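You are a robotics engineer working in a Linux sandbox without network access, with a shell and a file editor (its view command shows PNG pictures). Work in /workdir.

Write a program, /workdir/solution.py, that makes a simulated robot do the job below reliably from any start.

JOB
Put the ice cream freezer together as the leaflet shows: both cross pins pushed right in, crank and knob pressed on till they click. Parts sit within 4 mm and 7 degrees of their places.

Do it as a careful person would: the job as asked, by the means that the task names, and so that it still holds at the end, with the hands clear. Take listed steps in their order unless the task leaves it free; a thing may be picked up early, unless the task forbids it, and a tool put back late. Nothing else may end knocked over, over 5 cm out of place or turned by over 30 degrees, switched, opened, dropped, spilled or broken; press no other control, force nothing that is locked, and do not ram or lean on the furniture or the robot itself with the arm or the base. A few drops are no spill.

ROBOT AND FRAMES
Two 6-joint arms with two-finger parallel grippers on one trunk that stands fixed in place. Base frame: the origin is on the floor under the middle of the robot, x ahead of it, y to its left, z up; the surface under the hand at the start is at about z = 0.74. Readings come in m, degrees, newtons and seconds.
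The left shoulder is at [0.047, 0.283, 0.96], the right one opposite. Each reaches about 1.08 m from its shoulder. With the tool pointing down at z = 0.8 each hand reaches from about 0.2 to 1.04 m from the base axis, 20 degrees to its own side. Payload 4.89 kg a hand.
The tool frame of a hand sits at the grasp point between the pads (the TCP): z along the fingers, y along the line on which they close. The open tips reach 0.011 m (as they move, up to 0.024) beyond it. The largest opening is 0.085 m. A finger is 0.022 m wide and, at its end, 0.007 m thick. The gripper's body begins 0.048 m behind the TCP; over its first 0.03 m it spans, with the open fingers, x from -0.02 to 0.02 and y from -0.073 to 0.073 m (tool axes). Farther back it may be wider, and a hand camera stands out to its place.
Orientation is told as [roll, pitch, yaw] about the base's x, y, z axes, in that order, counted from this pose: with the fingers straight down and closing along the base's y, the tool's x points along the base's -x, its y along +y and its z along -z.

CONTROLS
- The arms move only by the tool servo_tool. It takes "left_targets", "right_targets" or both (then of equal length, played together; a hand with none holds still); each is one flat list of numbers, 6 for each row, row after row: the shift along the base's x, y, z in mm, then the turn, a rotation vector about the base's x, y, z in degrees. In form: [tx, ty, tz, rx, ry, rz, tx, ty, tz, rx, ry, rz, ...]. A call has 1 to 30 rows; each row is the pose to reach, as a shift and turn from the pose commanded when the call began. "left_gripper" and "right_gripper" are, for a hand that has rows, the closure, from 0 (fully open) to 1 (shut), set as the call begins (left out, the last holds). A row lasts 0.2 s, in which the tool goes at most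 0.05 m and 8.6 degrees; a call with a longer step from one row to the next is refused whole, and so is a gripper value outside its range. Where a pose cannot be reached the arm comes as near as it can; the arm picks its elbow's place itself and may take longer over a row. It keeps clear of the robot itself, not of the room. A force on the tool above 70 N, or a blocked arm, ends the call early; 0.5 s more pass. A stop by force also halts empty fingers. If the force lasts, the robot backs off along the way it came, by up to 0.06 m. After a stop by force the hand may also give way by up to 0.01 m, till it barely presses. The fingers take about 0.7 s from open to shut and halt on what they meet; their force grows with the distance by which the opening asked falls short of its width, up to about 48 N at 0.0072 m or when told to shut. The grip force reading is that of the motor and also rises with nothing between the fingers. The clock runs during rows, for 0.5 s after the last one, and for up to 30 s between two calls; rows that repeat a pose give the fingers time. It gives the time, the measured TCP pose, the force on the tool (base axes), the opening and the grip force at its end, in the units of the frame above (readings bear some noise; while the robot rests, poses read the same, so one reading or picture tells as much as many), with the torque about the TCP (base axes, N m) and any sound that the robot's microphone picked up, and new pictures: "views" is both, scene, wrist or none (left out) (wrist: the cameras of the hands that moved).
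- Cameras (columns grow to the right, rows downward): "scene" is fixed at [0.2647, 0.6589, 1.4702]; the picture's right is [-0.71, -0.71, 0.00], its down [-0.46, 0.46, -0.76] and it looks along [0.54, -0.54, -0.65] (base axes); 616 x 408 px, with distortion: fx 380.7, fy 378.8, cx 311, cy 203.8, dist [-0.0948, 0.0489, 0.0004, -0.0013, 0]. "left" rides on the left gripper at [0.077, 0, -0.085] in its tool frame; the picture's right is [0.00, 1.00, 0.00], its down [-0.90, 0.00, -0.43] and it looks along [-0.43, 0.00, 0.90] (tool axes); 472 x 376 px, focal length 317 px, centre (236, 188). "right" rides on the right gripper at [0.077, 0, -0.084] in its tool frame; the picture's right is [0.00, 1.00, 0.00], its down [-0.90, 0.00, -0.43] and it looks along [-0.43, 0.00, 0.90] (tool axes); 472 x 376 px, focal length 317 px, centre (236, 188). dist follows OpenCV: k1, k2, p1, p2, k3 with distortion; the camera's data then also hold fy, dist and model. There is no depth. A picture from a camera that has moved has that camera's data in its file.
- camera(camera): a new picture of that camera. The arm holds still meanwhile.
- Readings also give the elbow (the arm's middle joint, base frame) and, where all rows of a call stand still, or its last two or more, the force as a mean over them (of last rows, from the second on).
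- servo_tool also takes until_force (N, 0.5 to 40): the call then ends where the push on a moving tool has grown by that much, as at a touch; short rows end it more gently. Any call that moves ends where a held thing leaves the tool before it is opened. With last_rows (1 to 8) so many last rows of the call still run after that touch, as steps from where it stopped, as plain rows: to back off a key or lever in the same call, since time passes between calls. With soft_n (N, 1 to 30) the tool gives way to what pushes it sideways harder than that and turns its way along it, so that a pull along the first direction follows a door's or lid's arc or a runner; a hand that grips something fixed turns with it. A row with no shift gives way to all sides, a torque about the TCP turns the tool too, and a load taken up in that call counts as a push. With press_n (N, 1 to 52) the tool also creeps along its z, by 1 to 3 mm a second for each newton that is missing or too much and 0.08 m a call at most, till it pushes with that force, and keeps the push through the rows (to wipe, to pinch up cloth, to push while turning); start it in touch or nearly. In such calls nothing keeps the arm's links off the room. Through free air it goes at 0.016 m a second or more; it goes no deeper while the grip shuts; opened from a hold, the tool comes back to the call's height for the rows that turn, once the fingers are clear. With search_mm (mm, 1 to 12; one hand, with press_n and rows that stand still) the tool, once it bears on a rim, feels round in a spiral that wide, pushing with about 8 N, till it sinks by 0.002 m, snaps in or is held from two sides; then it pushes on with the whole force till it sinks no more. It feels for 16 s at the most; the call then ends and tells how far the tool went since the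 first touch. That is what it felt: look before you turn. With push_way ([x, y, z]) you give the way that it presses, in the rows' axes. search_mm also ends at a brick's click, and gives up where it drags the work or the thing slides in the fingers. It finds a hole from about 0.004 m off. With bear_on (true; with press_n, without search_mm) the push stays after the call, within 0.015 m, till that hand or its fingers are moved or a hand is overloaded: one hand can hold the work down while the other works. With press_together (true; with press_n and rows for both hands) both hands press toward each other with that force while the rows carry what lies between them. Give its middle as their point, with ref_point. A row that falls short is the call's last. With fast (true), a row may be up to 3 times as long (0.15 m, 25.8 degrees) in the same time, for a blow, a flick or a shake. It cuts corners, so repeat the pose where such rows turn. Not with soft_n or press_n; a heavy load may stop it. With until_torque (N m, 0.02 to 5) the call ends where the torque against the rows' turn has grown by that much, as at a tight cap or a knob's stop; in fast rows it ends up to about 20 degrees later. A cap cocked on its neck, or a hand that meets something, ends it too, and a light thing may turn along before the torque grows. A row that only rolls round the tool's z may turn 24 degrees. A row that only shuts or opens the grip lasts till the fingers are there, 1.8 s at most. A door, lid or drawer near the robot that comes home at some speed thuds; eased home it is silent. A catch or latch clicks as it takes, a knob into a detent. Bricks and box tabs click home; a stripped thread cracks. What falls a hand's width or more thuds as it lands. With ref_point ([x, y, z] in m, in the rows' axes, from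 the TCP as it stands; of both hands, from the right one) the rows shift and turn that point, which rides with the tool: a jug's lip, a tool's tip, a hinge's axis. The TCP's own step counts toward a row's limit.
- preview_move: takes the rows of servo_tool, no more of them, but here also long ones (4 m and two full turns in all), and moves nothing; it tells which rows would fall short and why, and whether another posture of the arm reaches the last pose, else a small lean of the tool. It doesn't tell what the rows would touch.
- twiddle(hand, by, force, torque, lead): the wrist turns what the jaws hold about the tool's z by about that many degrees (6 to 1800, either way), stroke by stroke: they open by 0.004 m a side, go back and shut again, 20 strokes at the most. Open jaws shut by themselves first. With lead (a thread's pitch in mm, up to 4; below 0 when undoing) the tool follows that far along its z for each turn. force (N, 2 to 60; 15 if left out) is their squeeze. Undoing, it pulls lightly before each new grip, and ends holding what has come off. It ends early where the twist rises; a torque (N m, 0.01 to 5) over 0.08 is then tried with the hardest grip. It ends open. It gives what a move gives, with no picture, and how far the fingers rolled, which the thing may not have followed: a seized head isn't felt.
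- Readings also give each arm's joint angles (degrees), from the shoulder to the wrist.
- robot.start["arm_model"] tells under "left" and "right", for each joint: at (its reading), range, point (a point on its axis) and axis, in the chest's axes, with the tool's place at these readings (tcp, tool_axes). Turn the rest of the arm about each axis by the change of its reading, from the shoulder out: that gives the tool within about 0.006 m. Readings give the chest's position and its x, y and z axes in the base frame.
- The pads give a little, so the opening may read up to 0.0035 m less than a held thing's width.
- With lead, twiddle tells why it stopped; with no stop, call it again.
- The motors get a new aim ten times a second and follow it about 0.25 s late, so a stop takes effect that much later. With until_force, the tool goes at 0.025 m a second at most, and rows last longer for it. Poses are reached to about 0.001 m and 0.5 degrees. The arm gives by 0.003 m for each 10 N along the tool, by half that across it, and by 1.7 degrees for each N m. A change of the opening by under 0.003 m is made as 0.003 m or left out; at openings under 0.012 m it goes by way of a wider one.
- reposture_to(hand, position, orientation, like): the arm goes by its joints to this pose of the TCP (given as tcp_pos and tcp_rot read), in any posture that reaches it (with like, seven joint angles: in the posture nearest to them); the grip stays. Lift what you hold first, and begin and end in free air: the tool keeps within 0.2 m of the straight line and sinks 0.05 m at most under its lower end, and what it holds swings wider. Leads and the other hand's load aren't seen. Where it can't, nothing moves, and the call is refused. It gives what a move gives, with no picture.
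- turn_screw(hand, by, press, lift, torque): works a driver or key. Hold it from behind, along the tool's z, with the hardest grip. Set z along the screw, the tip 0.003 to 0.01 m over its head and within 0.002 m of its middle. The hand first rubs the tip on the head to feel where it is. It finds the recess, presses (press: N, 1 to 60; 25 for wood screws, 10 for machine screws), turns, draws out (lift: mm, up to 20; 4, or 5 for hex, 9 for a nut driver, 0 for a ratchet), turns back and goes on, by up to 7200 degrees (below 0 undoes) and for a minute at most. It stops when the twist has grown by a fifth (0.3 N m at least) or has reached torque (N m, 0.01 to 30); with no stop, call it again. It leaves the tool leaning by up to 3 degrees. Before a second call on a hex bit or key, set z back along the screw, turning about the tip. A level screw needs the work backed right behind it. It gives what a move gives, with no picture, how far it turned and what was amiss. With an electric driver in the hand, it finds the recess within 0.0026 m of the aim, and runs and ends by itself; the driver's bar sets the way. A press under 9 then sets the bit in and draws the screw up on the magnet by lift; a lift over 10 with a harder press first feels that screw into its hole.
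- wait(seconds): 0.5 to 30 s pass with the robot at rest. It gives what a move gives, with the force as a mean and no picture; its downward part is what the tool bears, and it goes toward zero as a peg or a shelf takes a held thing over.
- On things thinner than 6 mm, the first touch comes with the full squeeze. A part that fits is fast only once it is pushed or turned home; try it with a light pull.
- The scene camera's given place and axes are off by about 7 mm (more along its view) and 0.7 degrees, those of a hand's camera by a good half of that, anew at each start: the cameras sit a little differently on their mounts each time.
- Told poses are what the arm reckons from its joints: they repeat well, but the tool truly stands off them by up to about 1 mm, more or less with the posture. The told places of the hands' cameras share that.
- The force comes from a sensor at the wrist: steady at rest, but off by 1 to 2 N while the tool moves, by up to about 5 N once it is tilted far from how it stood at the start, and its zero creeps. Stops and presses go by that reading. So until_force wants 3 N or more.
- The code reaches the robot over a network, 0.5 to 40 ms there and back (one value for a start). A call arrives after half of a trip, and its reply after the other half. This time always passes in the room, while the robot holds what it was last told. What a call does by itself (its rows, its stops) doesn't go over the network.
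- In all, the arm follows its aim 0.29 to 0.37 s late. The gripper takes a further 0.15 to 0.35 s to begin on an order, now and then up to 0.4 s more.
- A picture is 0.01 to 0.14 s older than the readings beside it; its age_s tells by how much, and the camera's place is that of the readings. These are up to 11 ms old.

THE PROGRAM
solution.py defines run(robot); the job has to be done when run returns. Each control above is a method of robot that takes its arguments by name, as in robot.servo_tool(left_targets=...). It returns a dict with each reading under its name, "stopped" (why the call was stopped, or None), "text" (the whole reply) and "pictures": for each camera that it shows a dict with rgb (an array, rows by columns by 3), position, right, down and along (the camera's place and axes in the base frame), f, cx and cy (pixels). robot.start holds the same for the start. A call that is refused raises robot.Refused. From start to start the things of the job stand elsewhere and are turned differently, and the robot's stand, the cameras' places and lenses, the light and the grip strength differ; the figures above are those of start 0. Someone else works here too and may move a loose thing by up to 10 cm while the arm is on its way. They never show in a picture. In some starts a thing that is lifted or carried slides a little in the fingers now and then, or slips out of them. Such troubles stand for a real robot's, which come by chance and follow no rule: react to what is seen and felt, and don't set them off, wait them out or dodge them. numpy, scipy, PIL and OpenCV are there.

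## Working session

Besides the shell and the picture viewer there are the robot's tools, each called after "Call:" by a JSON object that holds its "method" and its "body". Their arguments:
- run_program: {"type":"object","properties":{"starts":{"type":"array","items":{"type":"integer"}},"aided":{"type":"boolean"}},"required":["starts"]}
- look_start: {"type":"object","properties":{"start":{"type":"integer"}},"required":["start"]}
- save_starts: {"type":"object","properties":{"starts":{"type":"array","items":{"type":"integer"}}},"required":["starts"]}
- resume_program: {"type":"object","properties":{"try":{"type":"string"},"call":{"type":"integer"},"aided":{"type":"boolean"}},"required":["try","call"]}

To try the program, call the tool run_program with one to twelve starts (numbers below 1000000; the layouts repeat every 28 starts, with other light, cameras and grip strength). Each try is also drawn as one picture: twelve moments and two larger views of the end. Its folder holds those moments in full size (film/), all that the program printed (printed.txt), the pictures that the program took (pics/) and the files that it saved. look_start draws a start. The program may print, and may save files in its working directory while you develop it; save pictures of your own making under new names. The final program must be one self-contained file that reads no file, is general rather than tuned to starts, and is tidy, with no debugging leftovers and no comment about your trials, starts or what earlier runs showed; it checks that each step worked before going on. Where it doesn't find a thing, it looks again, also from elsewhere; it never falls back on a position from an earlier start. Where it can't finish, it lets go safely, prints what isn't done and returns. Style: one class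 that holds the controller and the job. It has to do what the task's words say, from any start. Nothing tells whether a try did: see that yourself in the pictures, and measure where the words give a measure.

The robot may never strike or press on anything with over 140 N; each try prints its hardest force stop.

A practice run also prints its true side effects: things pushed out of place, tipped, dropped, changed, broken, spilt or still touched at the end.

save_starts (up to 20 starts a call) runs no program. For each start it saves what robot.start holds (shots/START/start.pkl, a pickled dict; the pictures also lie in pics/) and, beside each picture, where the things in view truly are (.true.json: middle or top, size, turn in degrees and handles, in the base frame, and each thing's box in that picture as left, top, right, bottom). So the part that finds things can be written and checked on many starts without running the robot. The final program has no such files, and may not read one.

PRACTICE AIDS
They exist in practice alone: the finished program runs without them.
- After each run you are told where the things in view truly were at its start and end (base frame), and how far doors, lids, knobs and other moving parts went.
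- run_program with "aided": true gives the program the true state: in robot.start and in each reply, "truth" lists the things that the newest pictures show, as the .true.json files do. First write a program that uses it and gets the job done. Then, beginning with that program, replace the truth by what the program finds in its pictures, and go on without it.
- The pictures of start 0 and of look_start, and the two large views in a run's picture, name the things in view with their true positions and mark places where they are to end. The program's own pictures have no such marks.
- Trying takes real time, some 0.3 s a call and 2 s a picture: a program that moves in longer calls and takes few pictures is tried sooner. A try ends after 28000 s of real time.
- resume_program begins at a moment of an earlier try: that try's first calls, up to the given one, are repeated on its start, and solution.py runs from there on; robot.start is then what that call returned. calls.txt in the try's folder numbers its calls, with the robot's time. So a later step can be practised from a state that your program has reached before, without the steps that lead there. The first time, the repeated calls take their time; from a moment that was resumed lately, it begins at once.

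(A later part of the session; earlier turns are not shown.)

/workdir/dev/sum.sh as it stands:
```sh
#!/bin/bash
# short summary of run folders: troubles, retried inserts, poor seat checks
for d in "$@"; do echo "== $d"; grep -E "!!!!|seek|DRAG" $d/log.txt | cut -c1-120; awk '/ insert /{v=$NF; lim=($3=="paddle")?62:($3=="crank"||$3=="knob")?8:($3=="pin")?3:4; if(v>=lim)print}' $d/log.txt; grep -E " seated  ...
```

Call:
{"method": "run_program", "body": {"starts": [59,60,61,62,63,64,65,66,67], "aided": true}}

```text
start 59: the program ran to its end; ended at 658 s after 260 calls; force stops 0; side effects: none; picture: runs/032_start59/film.png
truly, at the start (base frame, m): ice cream freezer tub middle [0.931, 0.033, 0.828], turned -4.0 degrees; cream can middle [0.701, 0.295, 0.798], turned 78.0 degrees; freezer dasher middle [0.727, 0.098, 0.831], turned 29.0 degrees; beech paddle middle [0.857, 0.324, 0.804], turned -79.0 degrees; beech paddle middle [0.912, 0.334, 0.804], turned -79.0 degrees; can lid middle [0.941, 0.197, 0.756], turned -74.0 degrees; crank frame middle [0.937, -0.379, 0.752], turned 69.0 degrees; cross pin middle [0.679, -0.091, 0.748], turned -163.0 degrees; cross pin middle [0.785, -0.255, 0.748], turned -93.0 degrees; freezer crank middle [0.925, -0.201, 0.752], turned 140.0 degrees; crank knob middle [0.718, -0.346, 0.753], turned -76.0 degrees
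truly, at the end (base frame, m): ice cream freezer tub middle [0.751, 0.061, 0.828], turned -90.0 degrees; cream can middle [0.751, 0.061, 0.812], turned 31.0 degrees; freezer dasher middle [0.691, 0.363, 0.774], turned -121.0 degrees; beech paddle middle [0.857, 0.324, 0.804], turned -79.0 degrees; beech paddle middle [0.912, 0.334, 0.804], turned -79.0 degrees; can lid middle [0.941, 0.197, 0.756], turned -74.0 degrees; crank frame middle [0.937, -0.379, 0.752], turned 69.0 degrees; cross pin middle [0.679, -0.091, 0.748], turned -163.0 degrees; cross pin middle [0.785, -0.255, 0.748], turned -93.0 degrees; freezer crank middle [0.925, -0.201, 0.752], turned 140.0 degrees; crank knob middle [0.718, -0.346, 0.753], turned -76.0 degrees
Trying again: the tub slipped out
Trying again: the dasher slipped out
Stopped (too many attempts). Not done: dasher, paddle 1, paddle 2, lid, frame, pin 1, pin 2, crank, knob.
calls 260 pics 99 t 658 cpu 243 MB 263

start 60: the program ran to its end; ended at 691 s after 364 calls; force stops 0; side effects: none; picture: runs/032_start60/film.png
truly, at the start (base frame, m): ice cream freezer tub middle [0.762, 0.039, 0.828], turned 91.0 degrees; cream can middle [0.72, 0.247, 0.798], turned 1.0 degrees; freezer dasher middle [0.932, 0.229, 0.831], turned 160.0 degrees; beech paddle middle [0.918, 0.355, 0.804], turned -82.0 degrees; beech paddle middle [0.974, 0.363, 0.804], turned -82.0 degrees; can lid middle [0.764, 0.446, 0.756], turned 64.0 degrees; crank frame middle [0.861, -0.328, 0.752], turned 83.0 degrees; cross pin middle [0.738, -0.109, 0.748], turned -88.0 degrees; cross pin middle [0.747, -0.166, 0.748], turned 169.0 degrees; freezer crank middle [0.833, -0.164, 0.752], turned 138.0 degrees; crank knob middle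 [0.686, -0.275, 0.753], turned -84.0 degrees
truly, at the end (base frame, m): ice cream freezer tub middle [0.75, 0.071, 0.828], turned -90.0 degrees; cream can middle [0.751, 0.071, 0.812], turned -22.0 degrees; can lid middle [0.75, 0.071, 0.878], turned 14.0 degrees; crank frame middle [0.75, 0.07, 0.91], turned 90.0 degrees; cross pin middle [0.739, 0.159, 0.906], turned -91.0 degrees; cross pin middle [0.736, -0.018, 0.906], turned -91.0 degrees; freezer crank middle [0.75, 0.038, 0.939], turned -91.0 degrees; crank knob middle [0.749, 0.004, 0.954], turned 149.0 degrees
Trying again: the fingers missed the knob
The freezer is put together.
calls 364 pics 127 t 691 cpu 105 MB 244

start 61: the program ran to its end; ended at 632 s after 329 calls; force stops 0; side effects: none; picture: runs/032_start61/film.png
truly, at the start (base frame, m): ice cream freezer tub middle [0.76, -0.005, 0.828], turned -128.0 degrees; cream can middle [0.727, 0.202, 0.798], turned 116.0 degrees; freezer dasher middle [0.959, 0.203, 0.831], turned 70.0 degrees; beech paddle middle [0.898, 0.334, 0.804], turned -102.0 degrees; beech paddle middle [0.953, 0.322, 0.804], turned -102.0 degrees; can lid middle [0.734, 0.429, 0.756], turned -33.0 degrees; crank frame middle [0.912, -0.316, 0.752], turned 102.0 degrees; cross pin middle [0.658, -0.186, 0.748], turned 122.0 degrees; cross pin middle [0.754, -0.261, 0.748], turned -109.0 degrees; freezer crank middle [0.833, -0.204, 0.756], turned -93.0 degrees; crank knob middle [0.761, -0.356, 0.753], turned 153.0 degrees
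truly, at the end (base frame, m): ice cream freezer tub middle [0.754, 0.009, 0.828], turned -88.0 degrees; cream can middle [0.755, 0.01, 0.812], turned 109.0 degrees; can lid middle [0.755, 0.01, 0.878], turned -72.0 degrees; crank frame middle [0.755, 0.009, 0.91], turned -88.0 degrees; cross pin middle [0.739, 0.096, 0.906], turned -87.0 degrees; cross pin middle [0.745, -0.079, 0.906], turned -90.0 degrees; freezer crank middle [0.756, -0.022, 0.939], turned -87.0 degrees; crank knob middle [0.758, -0.056, 0.954], turned -157.0 degrees
Trying again: the lid slipped out
The freezer is put together.
calls 329 pics 113 t 632 cpu 92 MB 243

start 62: the program ran to its end; ended at 807 s after 431 calls; force stops 0; side effects: none; picture: runs/032_start62/film.png
truly, at the start (base frame, m): ice cream freezer tub middle [0.84, 0.048, 0.828], turned 16.0 degrees; cream can middle [0.767, 0.233, 0.798], turned 11.0 degrees; freezer dasher middle [0.999, 0.305, 0.831], turned -149.0 degrees; beech paddle middle [0.842, 0.343, 0.804], turned -99.0 degrees; beech paddle middle [0.898, 0.334, 0.804], turned -99.0 degrees; can lid middle [0.712, 0.35, 0.756], turned -74.0 degrees; crank frame middle [0.818, -0.396, 0.752], turned -84.0 degrees; cross pin middle [0.689, -0.133, 0.748], turned -138.0 degrees; cross pin middle [0.752, -0.286, 0.748], turned 4.0 degrees; freezer crank middle [0.804, -0.176, 0.752], turned 122.0 degrees; crank knob middle [0.698, -0.365, 0.753], turned -103.0 degrees
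truly, at the end (base frame, m): ice cream freezer tub middle [0.741, 0.05, 0.828], turned -90.0 degrees; cream can middle [0.741, 0.051, 0.812], turned -101.0 degrees; can lid middle [0.741, 0.051, 0.878], turned -120.0 degrees; crank frame middle [0.741, 0.05, 0.91], turned 90.0 degrees; cross pin middle [0.728, -0.038, 0.906], turned -90.0 degrees; cross pin middle [0.729, 0.138, 0.906], turned -90.0 degrees; freezer crank middle [0.741, 0.019, 0.939], turned -89.0 degrees; crank knob middle [0.742, -0.015, 0.954], turned 15.0 degrees
Trying again: the can slipped out
Trying again: the crank slipped out
Trying again: the knob slipped out
The freezer is put together.
calls 431 pics 152 t 807 cpu 110 MB 243

start 63: the program ran to its end; ended at 740 s after 392 calls; force stops 0; side effects: none; picture: runs/032_start63/film.png
truly, at the start (base frame, m): ice cream freezer tub middle [0.842, -0.111, 0.828], turned 77.0 degrees; cream can middle [0.632, -0.029, 0.798], turned 153.0 degrees; freezer dasher middle [0.874, 0.086, 0.831], turned -98.0 degrees; beech paddle middle [0.88, 0.241, 0.804], turned -95.0 degrees; beech paddle middle [0.936, 0.235, 0.804], turned -95.0 degrees; can lid middle [0.693, 0.193, 0.756], turned -133.0 degrees; crank frame middle [0.689, -0.563, 0.752], turned -71.0 degrees; cross pin middle [0.693, -0.177, 0.748], turned 168.0 degrees; cross pin middle [0.714, -0.293, 0.748], turned 31.0 degrees; freezer crank middle [0.723, -0.4, 0.752], turned 2.0 degrees; crank knob middle [0.634, -0.416, 0.753], turned 40.0 degrees
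truly, at the end (base frame, m): ice cream freezer tub middle [0.721, -0.064, 0.828], turned -90.0 degrees; cream can middle [0.721, -0.063, 0.812], turned 148.0 degrees; can lid middle [0.722, -0.063, 0.878], turned -167.0 degrees; crank frame middle [0.722, -0.064, 0.91], turned 90.0 degrees; cross pin middle [0.709, 0.024, 0.906], turned -91.0 degrees; cross pin middle [0.708, -0.152, 0.906], turned -91.0 degrees; freezer crank middle [0.721, -0.096, 0.939], turned -92.0 degrees; crank knob middle [0.72, -0.13, 0.954], turned -44.0 degrees
The freezer is put together.
calls 392 pics 134 t 740 cpu 103 MB 243

start 64: the program ran to its end; ended at 646 s after 338 calls; force stops 0; side effects: none; picture: runs/032_start64/film.png
truly, at the start (base frame, m): ice cream freezer tub middle [0.86, 0.05, 0.828], turned -82.0 degrees; cream can middle [0.732, 0.282, 0.798], turned -5.0 degrees; freezer dasher middle [0.873, 0.301, 0.831], turned -8.0 degrees; beech paddle middle [0.955, 0.401, 0.804], turned -102.0 degrees; beech paddle middle [1.01, 0.39, 0.804], turned -102.0 degrees; can lid middle [0.779, 0.524, 0.756], turned -112.0 degrees; crank frame middle [0.73, -0.228, 0.752], turned -178.0 degrees; cross pin middle [0.664, 0.022, 0.748], turned 25.0 degrees; cross pin middle [0.717, -0.155, 0.748], turned -31.0 degrees; freezer crank middle [0.857, -0.13, 0.752], turned 2.0 degrees; crank knob middle [0.833, -0.344, 0.753], turned -20.0 degrees
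truly, at the end (base frame, m): ice cream freezer tub middle [0.72, 0.04, 0.828], turned -90.0 degrees; cream can middle [0.72, 0.04, 0.812], turned -37.0 degrees; can lid middle [0.72, 0.04, 0.878], turned -164.0 degrees; crank frame middle [0.72, 0.04, 0.91], turned -90.0 degrees; cross pin middle [0.709, -0.048, 0.906], turned -91.0 degrees; cross pin middle [0.707, 0.127, 0.906], turned -89.0 degrees; freezer crank middle [0.72, 0.008, 0.939], turned -89.0 degrees; crank knob middle [0.721, -0.026, 0.954], turned -5.0 degrees
The freezer is put together.
calls 338 pics 120 t 646 cpu 102 MB 243

start 65: the program ran to its end; ended at 628 s after 328 calls; force stops 0; side effects: none; picture: runs/032_start65/film.png
truly, at the start (base frame, m): ice cream freezer tub middle [0.829, -0.004, 0.828], turned 178.0 degrees; cream can middle [0.767, 0.271, 0.798], turned 5.0 degrees; freezer dasher middle [0.868, 0.159, 0.831], turned 154.0 degrees; beech paddle middle [0.869, 0.298, 0.804], turned -118.0 degrees; beech paddle middle [0.919, 0.272, 0.804], turned -118.0 degrees; can lid middle [0.766, 0.466, 0.756], turned -152.0 degrees; crank frame middle [0.925, -0.211, 0.752], turned -83.0 degrees; cross pin middle [0.655, -0.047, 0.748], turned 12.0 degrees; cross pin middle [0.677, -0.115, 0.748], turned 108.0 degrees; freezer crank middle [0.806, -0.209, 0.756], turned -105.0 degrees; crank knob middle [0.693, -0.227, 0.753], turned 120.0 degrees
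truly, at the end (base frame, m): ice cream freezer tub middle [0.723, 0.001, 0.828], turned -90.0 degrees; cream can middle [0.723, 0.002, 0.812], turned -29.0 degrees; can lid middle [0.724, 0.002, 0.878], turned 151.0 degrees; crank frame middle [0.723, 0.001, 0.91], turned 90.0 degrees; cross pin middle [0.709, 0.089, 0.906], turned -90.0 degrees; cross pin middle [0.711, -0.086, 0.906], turned -90.0 degrees; freezer crank middle [0.724, -0.03, 0.939], turned -89.0 degrees; crank knob middle [0.725, -0.064, 0.954], turned -164.0 degrees
The freezer is put together.
calls 328 pics 112 t 628 cpu 97 MB 243

start 66: the program ran to its end; ended at 669 s after 340 calls; force stops 0; side effects: freezer crank on the floor; picture: runs/032_start66/film.png
truly, at the start (base frame, m): ice cream freezer tub middle [0.775, 0.104, 0.828], turned 40.0 degrees; cream can middle [1.003, 0.141, 0.798], turned -92.0 degrees; freezer dasher middle [0.976, 0.338, 0.831], turned -156.0 degrees; beech paddle middle [0.824, 0.463, 0.804], turned -95.0 degrees; beech paddle middle [0.88, 0.458, 0.804], turned -95.0 degrees; can lid middle [0.703, 0.503, 0.756], turned 94.0 degrees; crank frame middle [0.922, -0.172, 0.752], turned -92.0 degrees; cross pin middle [0.763, -0.087, 0.748], turned 87.0 degrees; cross pin middle [0.667, -0.098, 0.748], turned -82.0 degrees; freezer crank middle [0.855, -0.124, 0.752], turned -89.0 degrees; crank knob middle [0.723, -0.292, 0.753], turned 67.0 degrees; paddle holder middle [0.852, 0.46, 0.758], turned -95.0 degrees
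truly, at the end (base frame, m): ice cream freezer tub middle [0.732, 0.11, 0.828], turned -90.0 degrees; cream can middle [0.733, 0.11, 0.812], turned -90.0 degrees; freezer dasher middle [0.733, 0.11, 0.849], turned -90.0 degrees; can lid middle [0.733, 0.109, 0.878], turned 63.0 degrees; crank frame middle [0.732, 0.11, 0.91], turned 91.0 degrees; cross pin middle [0.72, 0.198, 0.906], turned 92.0 degrees; cross pin middle [0.721, 0.021, 0.906], turned -90.0 degrees; freezer crank middle [0.611, 0.072, 0.012], turned -1.0 degrees; crank knob middle [0.723, -0.292, 0.753], turned 67.0 degrees
Trying again: the pin 1 slipped out
Trying again: the crank slipped out
Stopped (the crank is nowhere in sight). Not done: crank, knob.
calls 340 pics 124 t 669 cpu 98 MB 308

start 67: the program ran to its end; ended at 689 s after 354 calls; force stops 0; side effects: none; picture: runs/032_start67/film.png
truly, at the start (base frame, m): ice cream freezer tub middle [0.922, 0.174, 0.828], turned 162.0 degrees; cream can middle [0.712, 0.167, 0.798], turned 145.0 degrees; freezer dasher middle [0.998, 0.368, 0.831], turned 119.0 degrees; beech paddle middle [0.764, 0.38, 0.804], turned -77.0 degrees; beech paddle middle [0.818, 0.392, 0.804], turned -77.0 degrees; can lid middle [0.806, 0.513, 0.756], turned 160.0 degrees; crank frame middle [0.791, -0.37, 0.752], turned 158.0 degrees; cross pin middle [0.733, 0.034, 0.748], turned 84.0 degrees; cross pin middle [0.731, -0.048, 0.748], turned -93.0 degrees; freezer crank middle [0.785, -0.129, 0.752], turned 156.0 degrees; crank knob middle [0.697, -0.228, 0.762], turned -62.0 degrees; paddle holder middle [0.791, 0.386, 0.758], turned -77.0 degrees
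truly, at the end (base frame, m): ice cream freezer tub middle [0.751, 0.11, 0.828], turned -90.0 degrees; cream can middle [0.75, 0.111, 0.812], turned 164.0 degrees; can lid middle [0.75, 0.111, 0.878], turned 119.0 degrees; crank frame middle [0.75, 0.111, 0.91], turned -90.0 degrees; cross pin middle [0.739, 0.199, 0.906], turned -91.0 degrees; cross pin middle [0.739, 0.023, 0.906], turned -90.0 degrees; freezer crank middle [0.751, 0.08, 0.939], turned -89.0 degrees; crank knob middle [0.751, 0.045, 0.954], turned -35.0 degrees
The freezer is put together.
calls 354 pics 120 t 689 cpu 94 MB 243
```

```bash
cd /workdir && dev/sum.sh runs/032_*
```

```text
== runs/032_start59
52 !!!! RuntimeError('the tub slipped out')
108 !!!! RuntimeError('the dasher slipped out')
113 seek dasher 0.82 <738 440 774 lean89 yaw80>
127 seek dasher 0.84 <738 441 773 lean90 yaw63>
137 seek dasher 0.84 <738 441 773 lean90 yaw69>
147 seek dasher 0.83 <738 441 774 lean90 yaw74>
160 seek dasher 0.82 <738 441 774 lean90 yaw93>
173 seek dasher 0.83 <739 441 773 lean90 yaw72>
183 seek dasher 0.82 <739 441 773 lean90 yaw77>
193 seek dasher 0.83 <738 441 774 lean90 yaw61>
203 seek dasher 0.84 <738 441 773 lean90 yaw55>
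215 seek dasher 0.82 <738 441 773 lean90 yaw76>
225 seek dasher 0.83 <738 441 774 lean90 yaw65>
235 seek dasher 0.82 <738 440 773 lean90 yaw80>
245 seek dasher 0.82 <738 440 774 lean90 yaw74>
255 seek dasher 0.83 <738 441 773 lean90 yaw69>
== runs/032_start60
300 !!!! RuntimeError('the fingers missed the knob')
312 seek knob 0.86 <727 -233 751 lean85 yaw-129>
346 insert knob 22.01
== runs/032_start61
145 !!!! RuntimeError('the lid slipped out')
249 pressed pin 2 -0.44 False
== runs/032_start62
57 !!!! RuntimeError('the can slipped out')
62 seek can 0.88 <793 258 778 lean90 yaw7>
312 !!!! RuntimeError('the crank slipped out')
317 seek crank 0.80 <933 -177 739 lean0 yaw16>
366 !!!! RuntimeError('the knob slipped out')
370 seek knob 0.89 <690 -298 751 lean85 yaw139>
408 insert knob 22.36
413 insert knob 22.67
== runs/032_start63
240 insert pin 1 34.65
245 insert pin 1 34.88
382 seated knob 0.95 1.00 4.47 | err [-1.7 -0.1 3.6] y-44 t0 z933
== runs/032_start64
102 insert dasher 112.89
330 seated knob 0.91 1.00 4.80 | err [-1.4 -0.6 2.7] y-5 t0 z933
== runs/032_start65
== runs/032_start66
189 !!!! RuntimeError('the pin 1 slipped out')
200 seek pin 1 0.80 <834 -79 760 lean0 yaw-160>
211 seek pin 1 0.85 <804 -83 748 lean90 yaw113>
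287 !!!! RuntimeError('the crank slipped out')
292 seek crank 0.00 None
315 seek crank 0.00 None
338 seek crank 0.19 <596 431 753 lean90 yaw-90>
== runs/032_start67
334 insert knob 22.38
344 seated knob 0.94 1.01 4.07 | err [-1.5 -0.9 2.1] y-35 t0 z933
```

```bash
cd /workdir && sed -n '/^108 !!!!/,/^147 seek/p' runs/032_start59/log.txt | cut -c1-160; echo =====; sed -n '/install crank/,/^292 seek/p' runs/032_start66/log.txt | cut -c1-170
```

```text
108 !!!! RuntimeError('the dasher slipped out')
   [109] l6 g0.00 p 661.8 419.6 1157.2 r 0 -0 25 F -0 0 0 w85.1  
   [110] l4 u12 g0.00 p 662.3 419.6 1007.6 r 0 -0 25 F -0 0 0 w85.1  
   [112] l12 g0.00 p 690.5 547.4 1007.9 r -0 0 -50 F -0 -0 0 w85.1  
113 seek dasher 0.82 <738 440 774 lean89 yaw80>
   [114] l13 g0.00 p 654.5 105.3 1087.1 r 0 0 -25 F -0 0 0 w85.1  
   [116] l12 g0.00 p 682.5 -21.4 1087.1 r 0 0 50 F -0 0 0 w85.1  
117 track tub 0.90 1.88 [0.2 -0.1 -1.2 -0.0 -0.3 -0.3] | err [0.5 -0.2 -1.2] y-90 t0 z740
117 plan dasher 0 5.14 left <653 293 783 lean43 yaw46> <754 73 927 lean50 yaw75>
   [118] l7 g0.00 p 642.5 253.7 1087.9 r 20 -39 46 F -0 -0 3 w85.1  
   [119] l4 u12 g0.00 p 642.8 253.5 927.7 r 20 -39 46 F 0 0 3 w85.1  
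120 track dasher 0.61 0.99 [5.2 11.9 2.2 5.4 -6.3 0.0] | err [19.1 20.2 -4.2] y-121 t91 z739
120 plan dasher 1 13.89 left <687 353 771 lean45 yaw49> <743 512 854 lean55 yaw75>
   [121] l4 g0.00 p 674.7 312.3 980.3 r 17 -43 49 F -0 -0 3 w85.1  
   [122] l2 u12 g0.00 p 674.9 312.4 913.7 r 17 -43 49 F -0 0 3 w85.1  
123 track dasher 0.22 0.92 [2.2 -2.6 7.1 -25.5 -51.3 -8.6] | err [19.1 20.2 -4.2] y-121 t91 z739
   [124] l15 g0.00 p 589.6 374.8 1007.1 r -0 -0 -0 F -0 0 0 w85.1  
   [126] l12 g0.00 p 669.2 271.8 1007.3 r 0 0 75 F -0 0 0 w85.1  
127 seek dasher 0.84 <738 441 773 lean90 yaw63>
127 plan dasher 0 5.01 left <653 294 784 lean43 yaw46> <754 73 927 lean50 yaw75>
   [128] l7 g0.00 p 643.0 254.3 1008.1 r 19 -39 46 F 0 0 3 w85.1  
   [129] l2 u12 g0.00 p 643.0 254.2 927.6 r 20 -39 46 F 0 0 3 w85.1  
130 track dasher 0.54 0.98 [6.0 10.1 2.1 11.4 3.4 0.7] | err [19.9 19.1 -4.6] y-121 t91 z739
130 plan dasher 1 13.65 left <684 354 771 lean44 yaw64> <743 512 854 lean55 yaw75>
   [131] l6 g0.00 p 657.7 321.9 980.1 r -9 -43 64 F -0 -0 2 w85.1  
   [132] l2 u12 g0.00 p 658.0 321.7 914.6 r -8 -43 64 F 0 -0 2 w85.1  
133 track dasher 0.27 0.92 [-4.7 -6.7 11.6 -23.8 -51.6 -8.2] | err [19.9 19.1 -4.6] y-121 t91 z739
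   [134] l15 g0.00 p 590.5 373.8 1007.2 r 0 -0 0 F 0 0 0 w85.1  
   [136] l12 g0.00 p 670.2 269.9 1007.7 r -0 0 75 F -0 0 0 w85.1  
137 seek dasher 0.84 <738 441 773 lean90 yaw69>
137 plan dasher 0 5.22 left <653 294 784 lean43 yaw46> <754 73 927 lean50 yaw75>
   [138] l7 g0.00 p 643.0 254.6 1008.0 r 20 -38 46 F 0 0 3 w85.1  
   [139] l2 u12 g0.00 p 643.0 254.5 927.8 r 20 -39 46 F 0 -0 3 w85.1  
140 track dasher 0.56 0.98 [4.9 10.2 2.2 11.2 3.2 1.0] | err [19.1 18.8 -4.5] y-121 t91 z739
140 plan dasher 1 13.67 left <683 353 772 lean44 yaw64> <743 512 854 lean55 yaw75>
   [141] l6 g0.00 p 657.6 321.3 979.9 r -9 -43 64 F 0 -0 2 w85.1  
   [142] l2 u12 g0.00 p 657.3 321.2 914.9 r -9 -43 64 F 0 -0 2 w85.1  
143 track dasher 0.24 0.92 [-3.0 -7.9 11.3 -24.0 -51.6 -8.7] | err [19.1 18.8 -4.5] y-121 t91 z739
   [144] l15 g0.00 p 589.5 373.9 1007.4 r 0 -0 0 F 0 -0 0 w85.1  
   [146] l12 g0.00 p 669.0 269.5 1007.1 r 0 0 75 F -0 0 1 w85.1  
147 seek dasher 0.83 <738 441 774 lean90 yaw74>
=====
257 ===== install crank call 257 cpu 90.26
257 plan crank 1 11.44 right <839 -93 769 lean30 yaw-0> <771 -159 771 lean60 yaw-60>
   [258] r4 g0.00 p 808.4 -94.4 984.7 r 2 -30 -0 F 1 -2 -2 w85.1  
   [259] r2 u12 g0.00 p 808.7 -94.2 920.4 r 2 -30 -0 F 1 -2 -2 w85.1  
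260 track crank 0.73 1.00 [-0.4 0.5 1.1 0.1 0.2 0.4] | err [-0.4 0.4 0.8] y-89 t87 z738
   [261] r1 g0.51 p 808.7 -94.2 920.5 r 2 -30 -0 F 1 -2 -2 w41.6  
   [262] r3 u12 g0.51 p 808.8 -94.1 822.1 r 2 -30 -0 F 1 -2 -2 w41.6  
263 track crank 0.68 1.00 [0.2 0.1 0.1 -0.0 0.2 0.4] | err [0.3 0.4 0.9] y-89 t87 z738
263 track crank 0.71 2.00 [-0.2 -0.0 0.1 -0.1 0.1 -0.4] | err [-0.4 0.5 1.0] y-89 t87 z738
   [264] r6 u5 p 838.9 -91.9 769.9 r 2 -30 -0 F 1 -2 -2 w41.6  
   [265] r4 g1.00 p 838.9 -91.9 770.1 r 2 -30 -0 F 1 -2 -2 w25.9  
265 closed 25.90 25.40
266 gripped 0.69 [-0.1 -0.1 -0.1 -0.3 0.6 0.2]
   [267] r5  p 839.0 -91.9 800.4 r 2 -30 -0 F 1 -2 -3 w25.9  
268 load crank 0.64 0.71 [-0.1 0.1 0.6 0.0 2.0 -0.1] | err [-0.4 0.6 0.6] y-90 t87 z768
   [269] r18  p 771.1 -157.5 802.2 r -0 57 -61 F -0 2 -1 w25.9  
270 load crank 0.82 | err [-0.8 -0.2 -0.0] y-150 t1 z769
   [271] r3 u4 p 770.9 -157.3 772.7 r -0 57 -61 F -0 2 0 w25.9 TOUCH 
271 set [0.3 0.2 0.8 -0.3 -0.2 0.0]
   [272] r4 g0.51 p 770.9 -157.3 772.7 r -0 57 -61 F -1 2 -1 w41.2  
   [273] r5  p 794.9 -200.9 805.3 r -0 57 -61 F -1 2 -1 w41.2  
274 track crank 0.84 1.00 [-0.1 -0.1 -0.1 0.2 -0.1 0.2] | err [0.1 0.3 0.3] y-150 t0 z740
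274 plan crank 0 1.07 right <760 -146 773 lean10 yaw30> <732 107 955 lean10 yaw90>
   [275] r21 g0.00 p 750.7 -151.4 980.5 r 0 -10 30 F 0 -1 -1 w85.1  
   [276] r2 u12 g0.00 p 750.7 -151.5 931.9 r 0 -10 30 F 0 -1 -1 w85.1  
277 track crank 0.76 1.00 [-0.8 0.8 0.1 -0.2 0.1 0.2] | err [-0.7 1.0 0.5] y-150 t0 z740
   [278] r1 g0.44 p 749.8 -150.6 931.7 r 0 -10 30 F 1 -1 -1 w47.2  
   [279] r3 u12 g0.44 p 750.1 -150.3 832.1 r 0 -10 30 F 1 -1 -0 w47.2  
280 track crank 0.86 1.00 [0.4 -0.0 0.0 0.0 -0.0 -0.0] | err [-0.3 1.0 0.5] y-150 t0 z740
280 track crank 0.81 2.00 [-0.1 -0.1 0.0 -0.1 0.0 -0.0] | err [-0.4 0.9 0.6] y-150 t0 z740
   [281] r6 u5 p 759.4 -144.9 773.0 r -0 -10 30 F 1 -1 -1 w47.2  
   [282] r4 g1.00 p 759.3 -144.9 773.0 r -0 -10 30 F 1 -1 -1 w25.6  
282 closed 25.60 25.40
283 gripped 0.78 [0.4 0.1 0.2 0.3 -0.4 0.1]
   [284] r5  p 759.2 -145.0 802.6 r -0 -10 30 F 0 -1 -2 w25.6  
285 load crank 0.74 | err [-0.4 0.9 -0.3] y-149 t0 z770
   [286] r17  p 747.2 -15.5 1003.8 r -0 -10 60 F 1 -1 -1 w0.0  the held thing left the tool {'heard': 'thud'}
   [287] r4  p 746.7 -15.3 1044.0 r -0 -10 60 F 0 -0 -1 w0.0  {'heard': 'thud'}
287 !!!! RuntimeError('the crank slipped out')
   [288] r6 g0.00 p 636.0 -86.4 1044.1 r -0 -0 25 F 1 -0 0 w85.1  
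   [289] r1 u12 g0.00 p 636.2 -86.2 1007.4 r -0 -0 25 F 1 -0 0 w85.1  
   [291] r12 g0.00 p 664.3 41.7 1006.9 r -0 0 -50 F 0 -1 0 w85.1  
292 seek crank 0.00 None
```

```bash
cd /workdir && for s in 60 62 67; do echo "== $s"; sed -n '/install knob/,$p' runs/032_start$s/log.txt | grep -B14 -A2 "insert knob" | cut -c1-150 | tail -32; done
```

```text
== 60
339 load knob 0.72 0.80 [-0.4 0.1 0.6 0.1 0.5 -0.0] | err [0.0 0.1 1.1] y135 t0 z770
   [340] r17  p 748.5 4.9 1034.2 r 0 -0 28 F -1 1 -0 w27.6  
341 load knob 0.79 | err [-0.5 -0.4 1.5] y148 t1 z983
341 track tub 0.83 0.68 [-0.3 0.2 -0.3 0.1 0.2 0.1] | err [0.1 -0.7 0.3] y-90 t0 z740
341 track crank 0.86 0.93 [-0.2 -0.4 0.1 -0.0 0.0 -0.0] | err [0.8 -0.3 0.6] y-91 t0 z923
   [342] r4 u4 p 749.0 3.6 1012.6 r 0 -0 28 F -0 1 -1 w27.6  
343 load knob 0.81 | err [-0.2 -0.4 0.9] y149 t1 z961
343 track tub 0.82 0.61 [-0.1 0.5 -0.0 0.0 0.0 0.0] | err [0.1 -0.2 0.3] y-90 t0 z740
343 track crank 0.91 0.63 [-0.3 -0.0 0.1 -0.0 -0.0 0.1] | err [0.4 0.1 0.7] y-91 t0 z923
   [344] r2 u4 p 749.5 4.6 1012.5 r 0 -0 28 F -1 2 -0 w27.6  
   [345] r8 u4 s1 p 749.2 4.3 1004.4 r 0 -0 28 F -0 1 -0 w27.6 TOUCH 
346 load knob 0.85 | err [0.2 -0.8 0.9] y149 t0 z953
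346 track tub 0.80 0.60 [0.3 -0.3 0.1 -0.0 -0.0 0.0] | err [0.4 -0.4 0.3] y-90 t0 z740
346 track crank 0.92 0.58 [0.0 -0.0 0.1 0.0 0.0 -0.1] | err [0.8 -0.1 0.9] y-91 t0 z923
346 insert knob 22.01
   [347] r2  p 749.3 4.2 1012.6 r 0 -0 28 F -1 0 -1 w27.6  
348 load knob 0.81 | err [0.1 -0.0 0.8] y149 t0 z961
348 track tub 0.82 0.60 [-0.3 -0.2 -0.0 -0.0 -0.0 0.0] | err [0.1 -0.6 0.3] y-90 t0 z740
348 track crank 0.90 0.63 [-0.1 -0.0 0.1 -0.0 -0.0 0.1] | err [0.4 -0.3 1.0] y-91 t0 z923
   [349] r2 u4 p 749.3 4.2 1012.6 r 0 -0 28 F -1 1 -1 w27.6  
   [350] r8 u4 s1 p 749.3 4.0 984.5 r -0 -0 28 F -1 1 1 w27.6 TOUCH 
   [351] r2 u10 s1 p 749.4 3.8 984.2 r -0 -0 28 F -1 0 5 w27.6  
352 load knob 0.77 0.84 [-0.3 0.1 0.8 -0.0 0.6 0.0] | err [0.0 -0.2 2.4] y149 t0 z933
352 track tub 0.80 0.53 [-0.1 0.1 0.2 -0.1 0.1 -0.0] | err [0.2 -0.3 0.4] y-90 t0 z740
352 track crank 0.91 0.38 [0.0 -0.3 0.0 -0.0 0.0 -0.1] | err [-0.4 -0.2 1.2] y-91 t0 z922
352 insert knob 2.31
   [353] r4 g0.58 p 749.4 3.9 984.5 r -0 0 28 F -1 1 0 w36.3  
   [354] r5  p 748.9 3.9 1041.9 r -0 -0 28 F -0 1 -1 w36.3  
== 62
405 track tub 0.81 0.58 [0.3 0.2 0.0 -0.0 -0.0 -0.0] | err [0.4 -0.3 -0.7] y-90 t0 z740
405 track crank 0.85 0.83 [0.0 0.1 0.1 0.0 -0.0 -0.0] | err [0.3 -0.4 -0.3] y-90 t0 z923
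   [406] r2 u4 p 741.2 -14.4 1011.3 r -0 0 16 F 0 1 0 w27.5  
   [407] r8 u4 s1 p 741.3 -14.9 1003.7 r -0 0 16 F 0 -0 -0 w27.5 TOUCH 
408 load knob 0.58 0.69 [-0.2 0.1 0.3 0.0 1.4 -0.0] | err [-0.7 0.2 -0.3] y18 t1 z953
408 track tub 0.80 0.56 [-0.3 -0.1 -0.2 -0.0 0.0 -0.0] | err [0.1 -0.4 -0.9] y-90 t0 z740
408 track crank 0.86 0.80 [-0.0 0.1 0.1 0.0 -0.0 0.1] | err [0.1 -0.5 -0.4] y-90 t0 z923
408 insert knob 22.36
   [409] r2  p 741.1 -14.9 1012.8 r -0 0 16 F -0 0 -0 w27.5  
410 load knob 0.67 | err [-0.7 0.3 -0.3] y18 t1 z962
410 track tub 0.80 0.58 [-0.0 0.1 0.1 0.1 -0.0 0.0] | err [0.1 -0.4 -0.8] y-90 t0 z740
410 track crank 0.86 0.85 [-0.0 0.0 0.1 0.0 -0.0 0.0] | err [-0.0 -0.5 -0.2] y-90 t0 z923
   [411] r2 u4 p 739.9 -15.4 1012.3 r 0 -1 16 F -0 -0 -1 w27.5  
   [412] r8 u4 s1 p 740.1 -15.5 1004.2 r 0 -1 16 F 0 1 0 w27.5 TOUCH 
413 load knob 0.73 | err [-0.2 -0.0 0.2] y18 t0 z953
413 track tub 0.86 0.59 [0.2 0.1 -0.3 0.0 -0.0 0.0] | err [0.2 -0.4 -1.1] y-90 t0 z740
413 track crank 0.87 0.80 [0.0 0.0 0.1 0.0 -0.0 0.1] | err [0.2 -0.4 -0.4] y-90 t0 z923
413 insert knob 22.67
   [414] r2  p 740.2 -15.5 1011.2 r 0 -1 16 F -0 0 -0 w27.5  
415 load knob 0.73 | err [-0.4 -0.2 0.5] y18 t0 z961
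415 track tub 0.81 0.60 [-0.1 0.1 0.4 0.0 -0.0 0.0] | err [0.1 -0.4 -0.8] y-90 t0 z740
415 track crank 0.84 0.85 [0.0 -0.0 0.1 0.0 -0.0 -0.1] | err [0.0 -0.5 -0.0] y-90 t0 z923
   [416] r2 u4 p 741.2 -15.2 1010.9 r 0 -1 16 F -0 -0 -1 w27.5  
   [417] r8 u4 s1 p 741.5 -15.7 983.8 r -1 -1 16 F -0 0 1 w27.5 TOUCH 
   [418] r2 u4 s1 p 741.6 -15.9 983.7 r -1 -1 16 F 0 0 1 w27.5 TOUCH 
   [419] r2 u10 s1 p 741.8 -16.0 983.3 r -1 -1 16 F -0 -0 6 w27.5  
420 load knob 0.66 0.72 [-0.1 -0.0 0.2 0.0 1.3 -0.1] | err [-0.8 -0.1 0.6] y18 t1 z932
420 track tub 0.81 0.53 [0.2 0.1 -0.2 0.0 -0.1 0.0] | err [0.1 -0.3 -1.0] y-90 t0 z740
420 track crank 0.86 0.69 [0.2 -1.1 0.1 0.0 0.0 0.7] | err [-0.8 -0.5 -0.1] y-89 t0 z923
420 insert knob 2.22
   [421] r4 g0.58 p 741.7 -16.0 983.3 r -1 -1 16 F 0 1 1 w35.5  
   [422] r5  p 740.6 -15.3 1040.3 r -1 -1 16 F -1 0 -0 w35.5  
== 67
327 load knob 0.91 | err [0.3 -0.2 0.4] y-62 t1 z770
   [328] r19  p 748.0 43.7 1033.7 r 0 -10 31 F 1 -0 -1 w27.6  
329 load knob 0.92 | err [-0.0 0.5 0.2] y-35 t1 z983
329 track tub 0.89 0.67 [-0.2 -0.1 -0.1 0.1 0.0 0.1] | err [-0.6 0.8 -0.3] y-90 t0 z740
329 track crank 0.76 0.94 [-0.2 0.7 0.1 0.0 -0.0 0.0] | err [0.2 0.6 -0.2] y-90 t0 z923
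   [330] r4 u4 p 747.7 43.9 1011.8 r 0 -10 31 F 1 1 -1 w27.6  
331 load knob 0.89 | err [-0.2 0.1 0.0] y-35 t1 z961
331 track tub 0.85 0.65 [0.2 0.6 0.1 0.1 0.0 -0.0] | err [-0.3 1.2 -0.2] y-90 t0 z740
331 track crank 0.86 0.82 [-0.1 0.1 0.1 0.0 -0.0 -0.0] | err [0.4 1.1 -0.1] y-90 t0 z923
   [332] r2 u4 p 747.6 44.0 1011.8 r 0 -10 32 F 1 1 -1 w27.6  
   [333] r8 u4 s1 p 747.8 44.1 1003.7 r 0 -10 32 F 1 1 -1 w27.6 TOUCH 
334 load knob 0.86 0.91 [-0.2 0.0 0.2 -0.0 0.9 -0.1] | err [-0.6 -0.1 0.2] y-35 t0 z953
334 track tub 0.88 0.64 [-0.0 -0.3 0.1 0.0 -0.1 0.0] | err [-0.5 0.8 -0.0] y-90 t0 z740
334 track crank 0.85 0.71 [0.1 -0.1 0.1 0.0 -0.0 0.2] | err [-0.8 0.6 0.1] y-90 t0 z923
334 insert knob 22.38
   [335] r2  p 747.8 43.8 1011.8 r 0 -10 32 F 0 1 -2 w27.6  
336 load knob 0.92 | err [-0.3 -0.1 -0.1] y-35 t0 z961
336 track tub 0.84 0.65 [-0.0 -0.3 -0.2 -0.1 0.1 -0.0] | err [-0.4 0.7 -0.3] y-90 t0 z740
336 track crank 0.86 0.80 [-0.1 -0.1 0.1 0.0 -0.0 -0.0] | err [-0.7 0.5 0.0] y-90 t0 z923
   [337] r2 u4 p 747.8 43.8 1011.8 r 0 -11 32 F 0 0 -1 w27.6  
   [338] r8 u4 s1 p 747.7 43.8 983.7 r 0 -11 32 F 1 0 1 w27.6 TOUCH 
   [339] r2 u4 s1 p 747.7 43.7 983.6 r 0 -11 32 F 1 1 1 w27.6 TOUCH 
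   [340] r2 u10 s1 p 747.7 43.5 983.4 r 0 -11 32 F 1 0 5 w27.6  
341 load knob 0.88 | err [0.0 -0.4 0.8] y-35 t0 z933
341 track tub 0.81 0.64 [0.3 0.5 0.2 0.1 -0.1 0.0] | err [-0.2 1.0 -0.1] y-90 t0 z740
341 track crank 0.86 0.49 [0.0 -0.3 -0.1 -0.0 0.0 0.2] | err [-0.5 0.4 -0.0] y-90 t0 z923
341 insert knob 1.86
   [342] r4 g0.58 p 747.7 43.5 983.6 r 0 -11 32 F 1 1 -0 w35.9  
   [343] r6  p 738.2 37.4 1039.0 r 0 -11 32 F 0 1 -2 w35.9  
```

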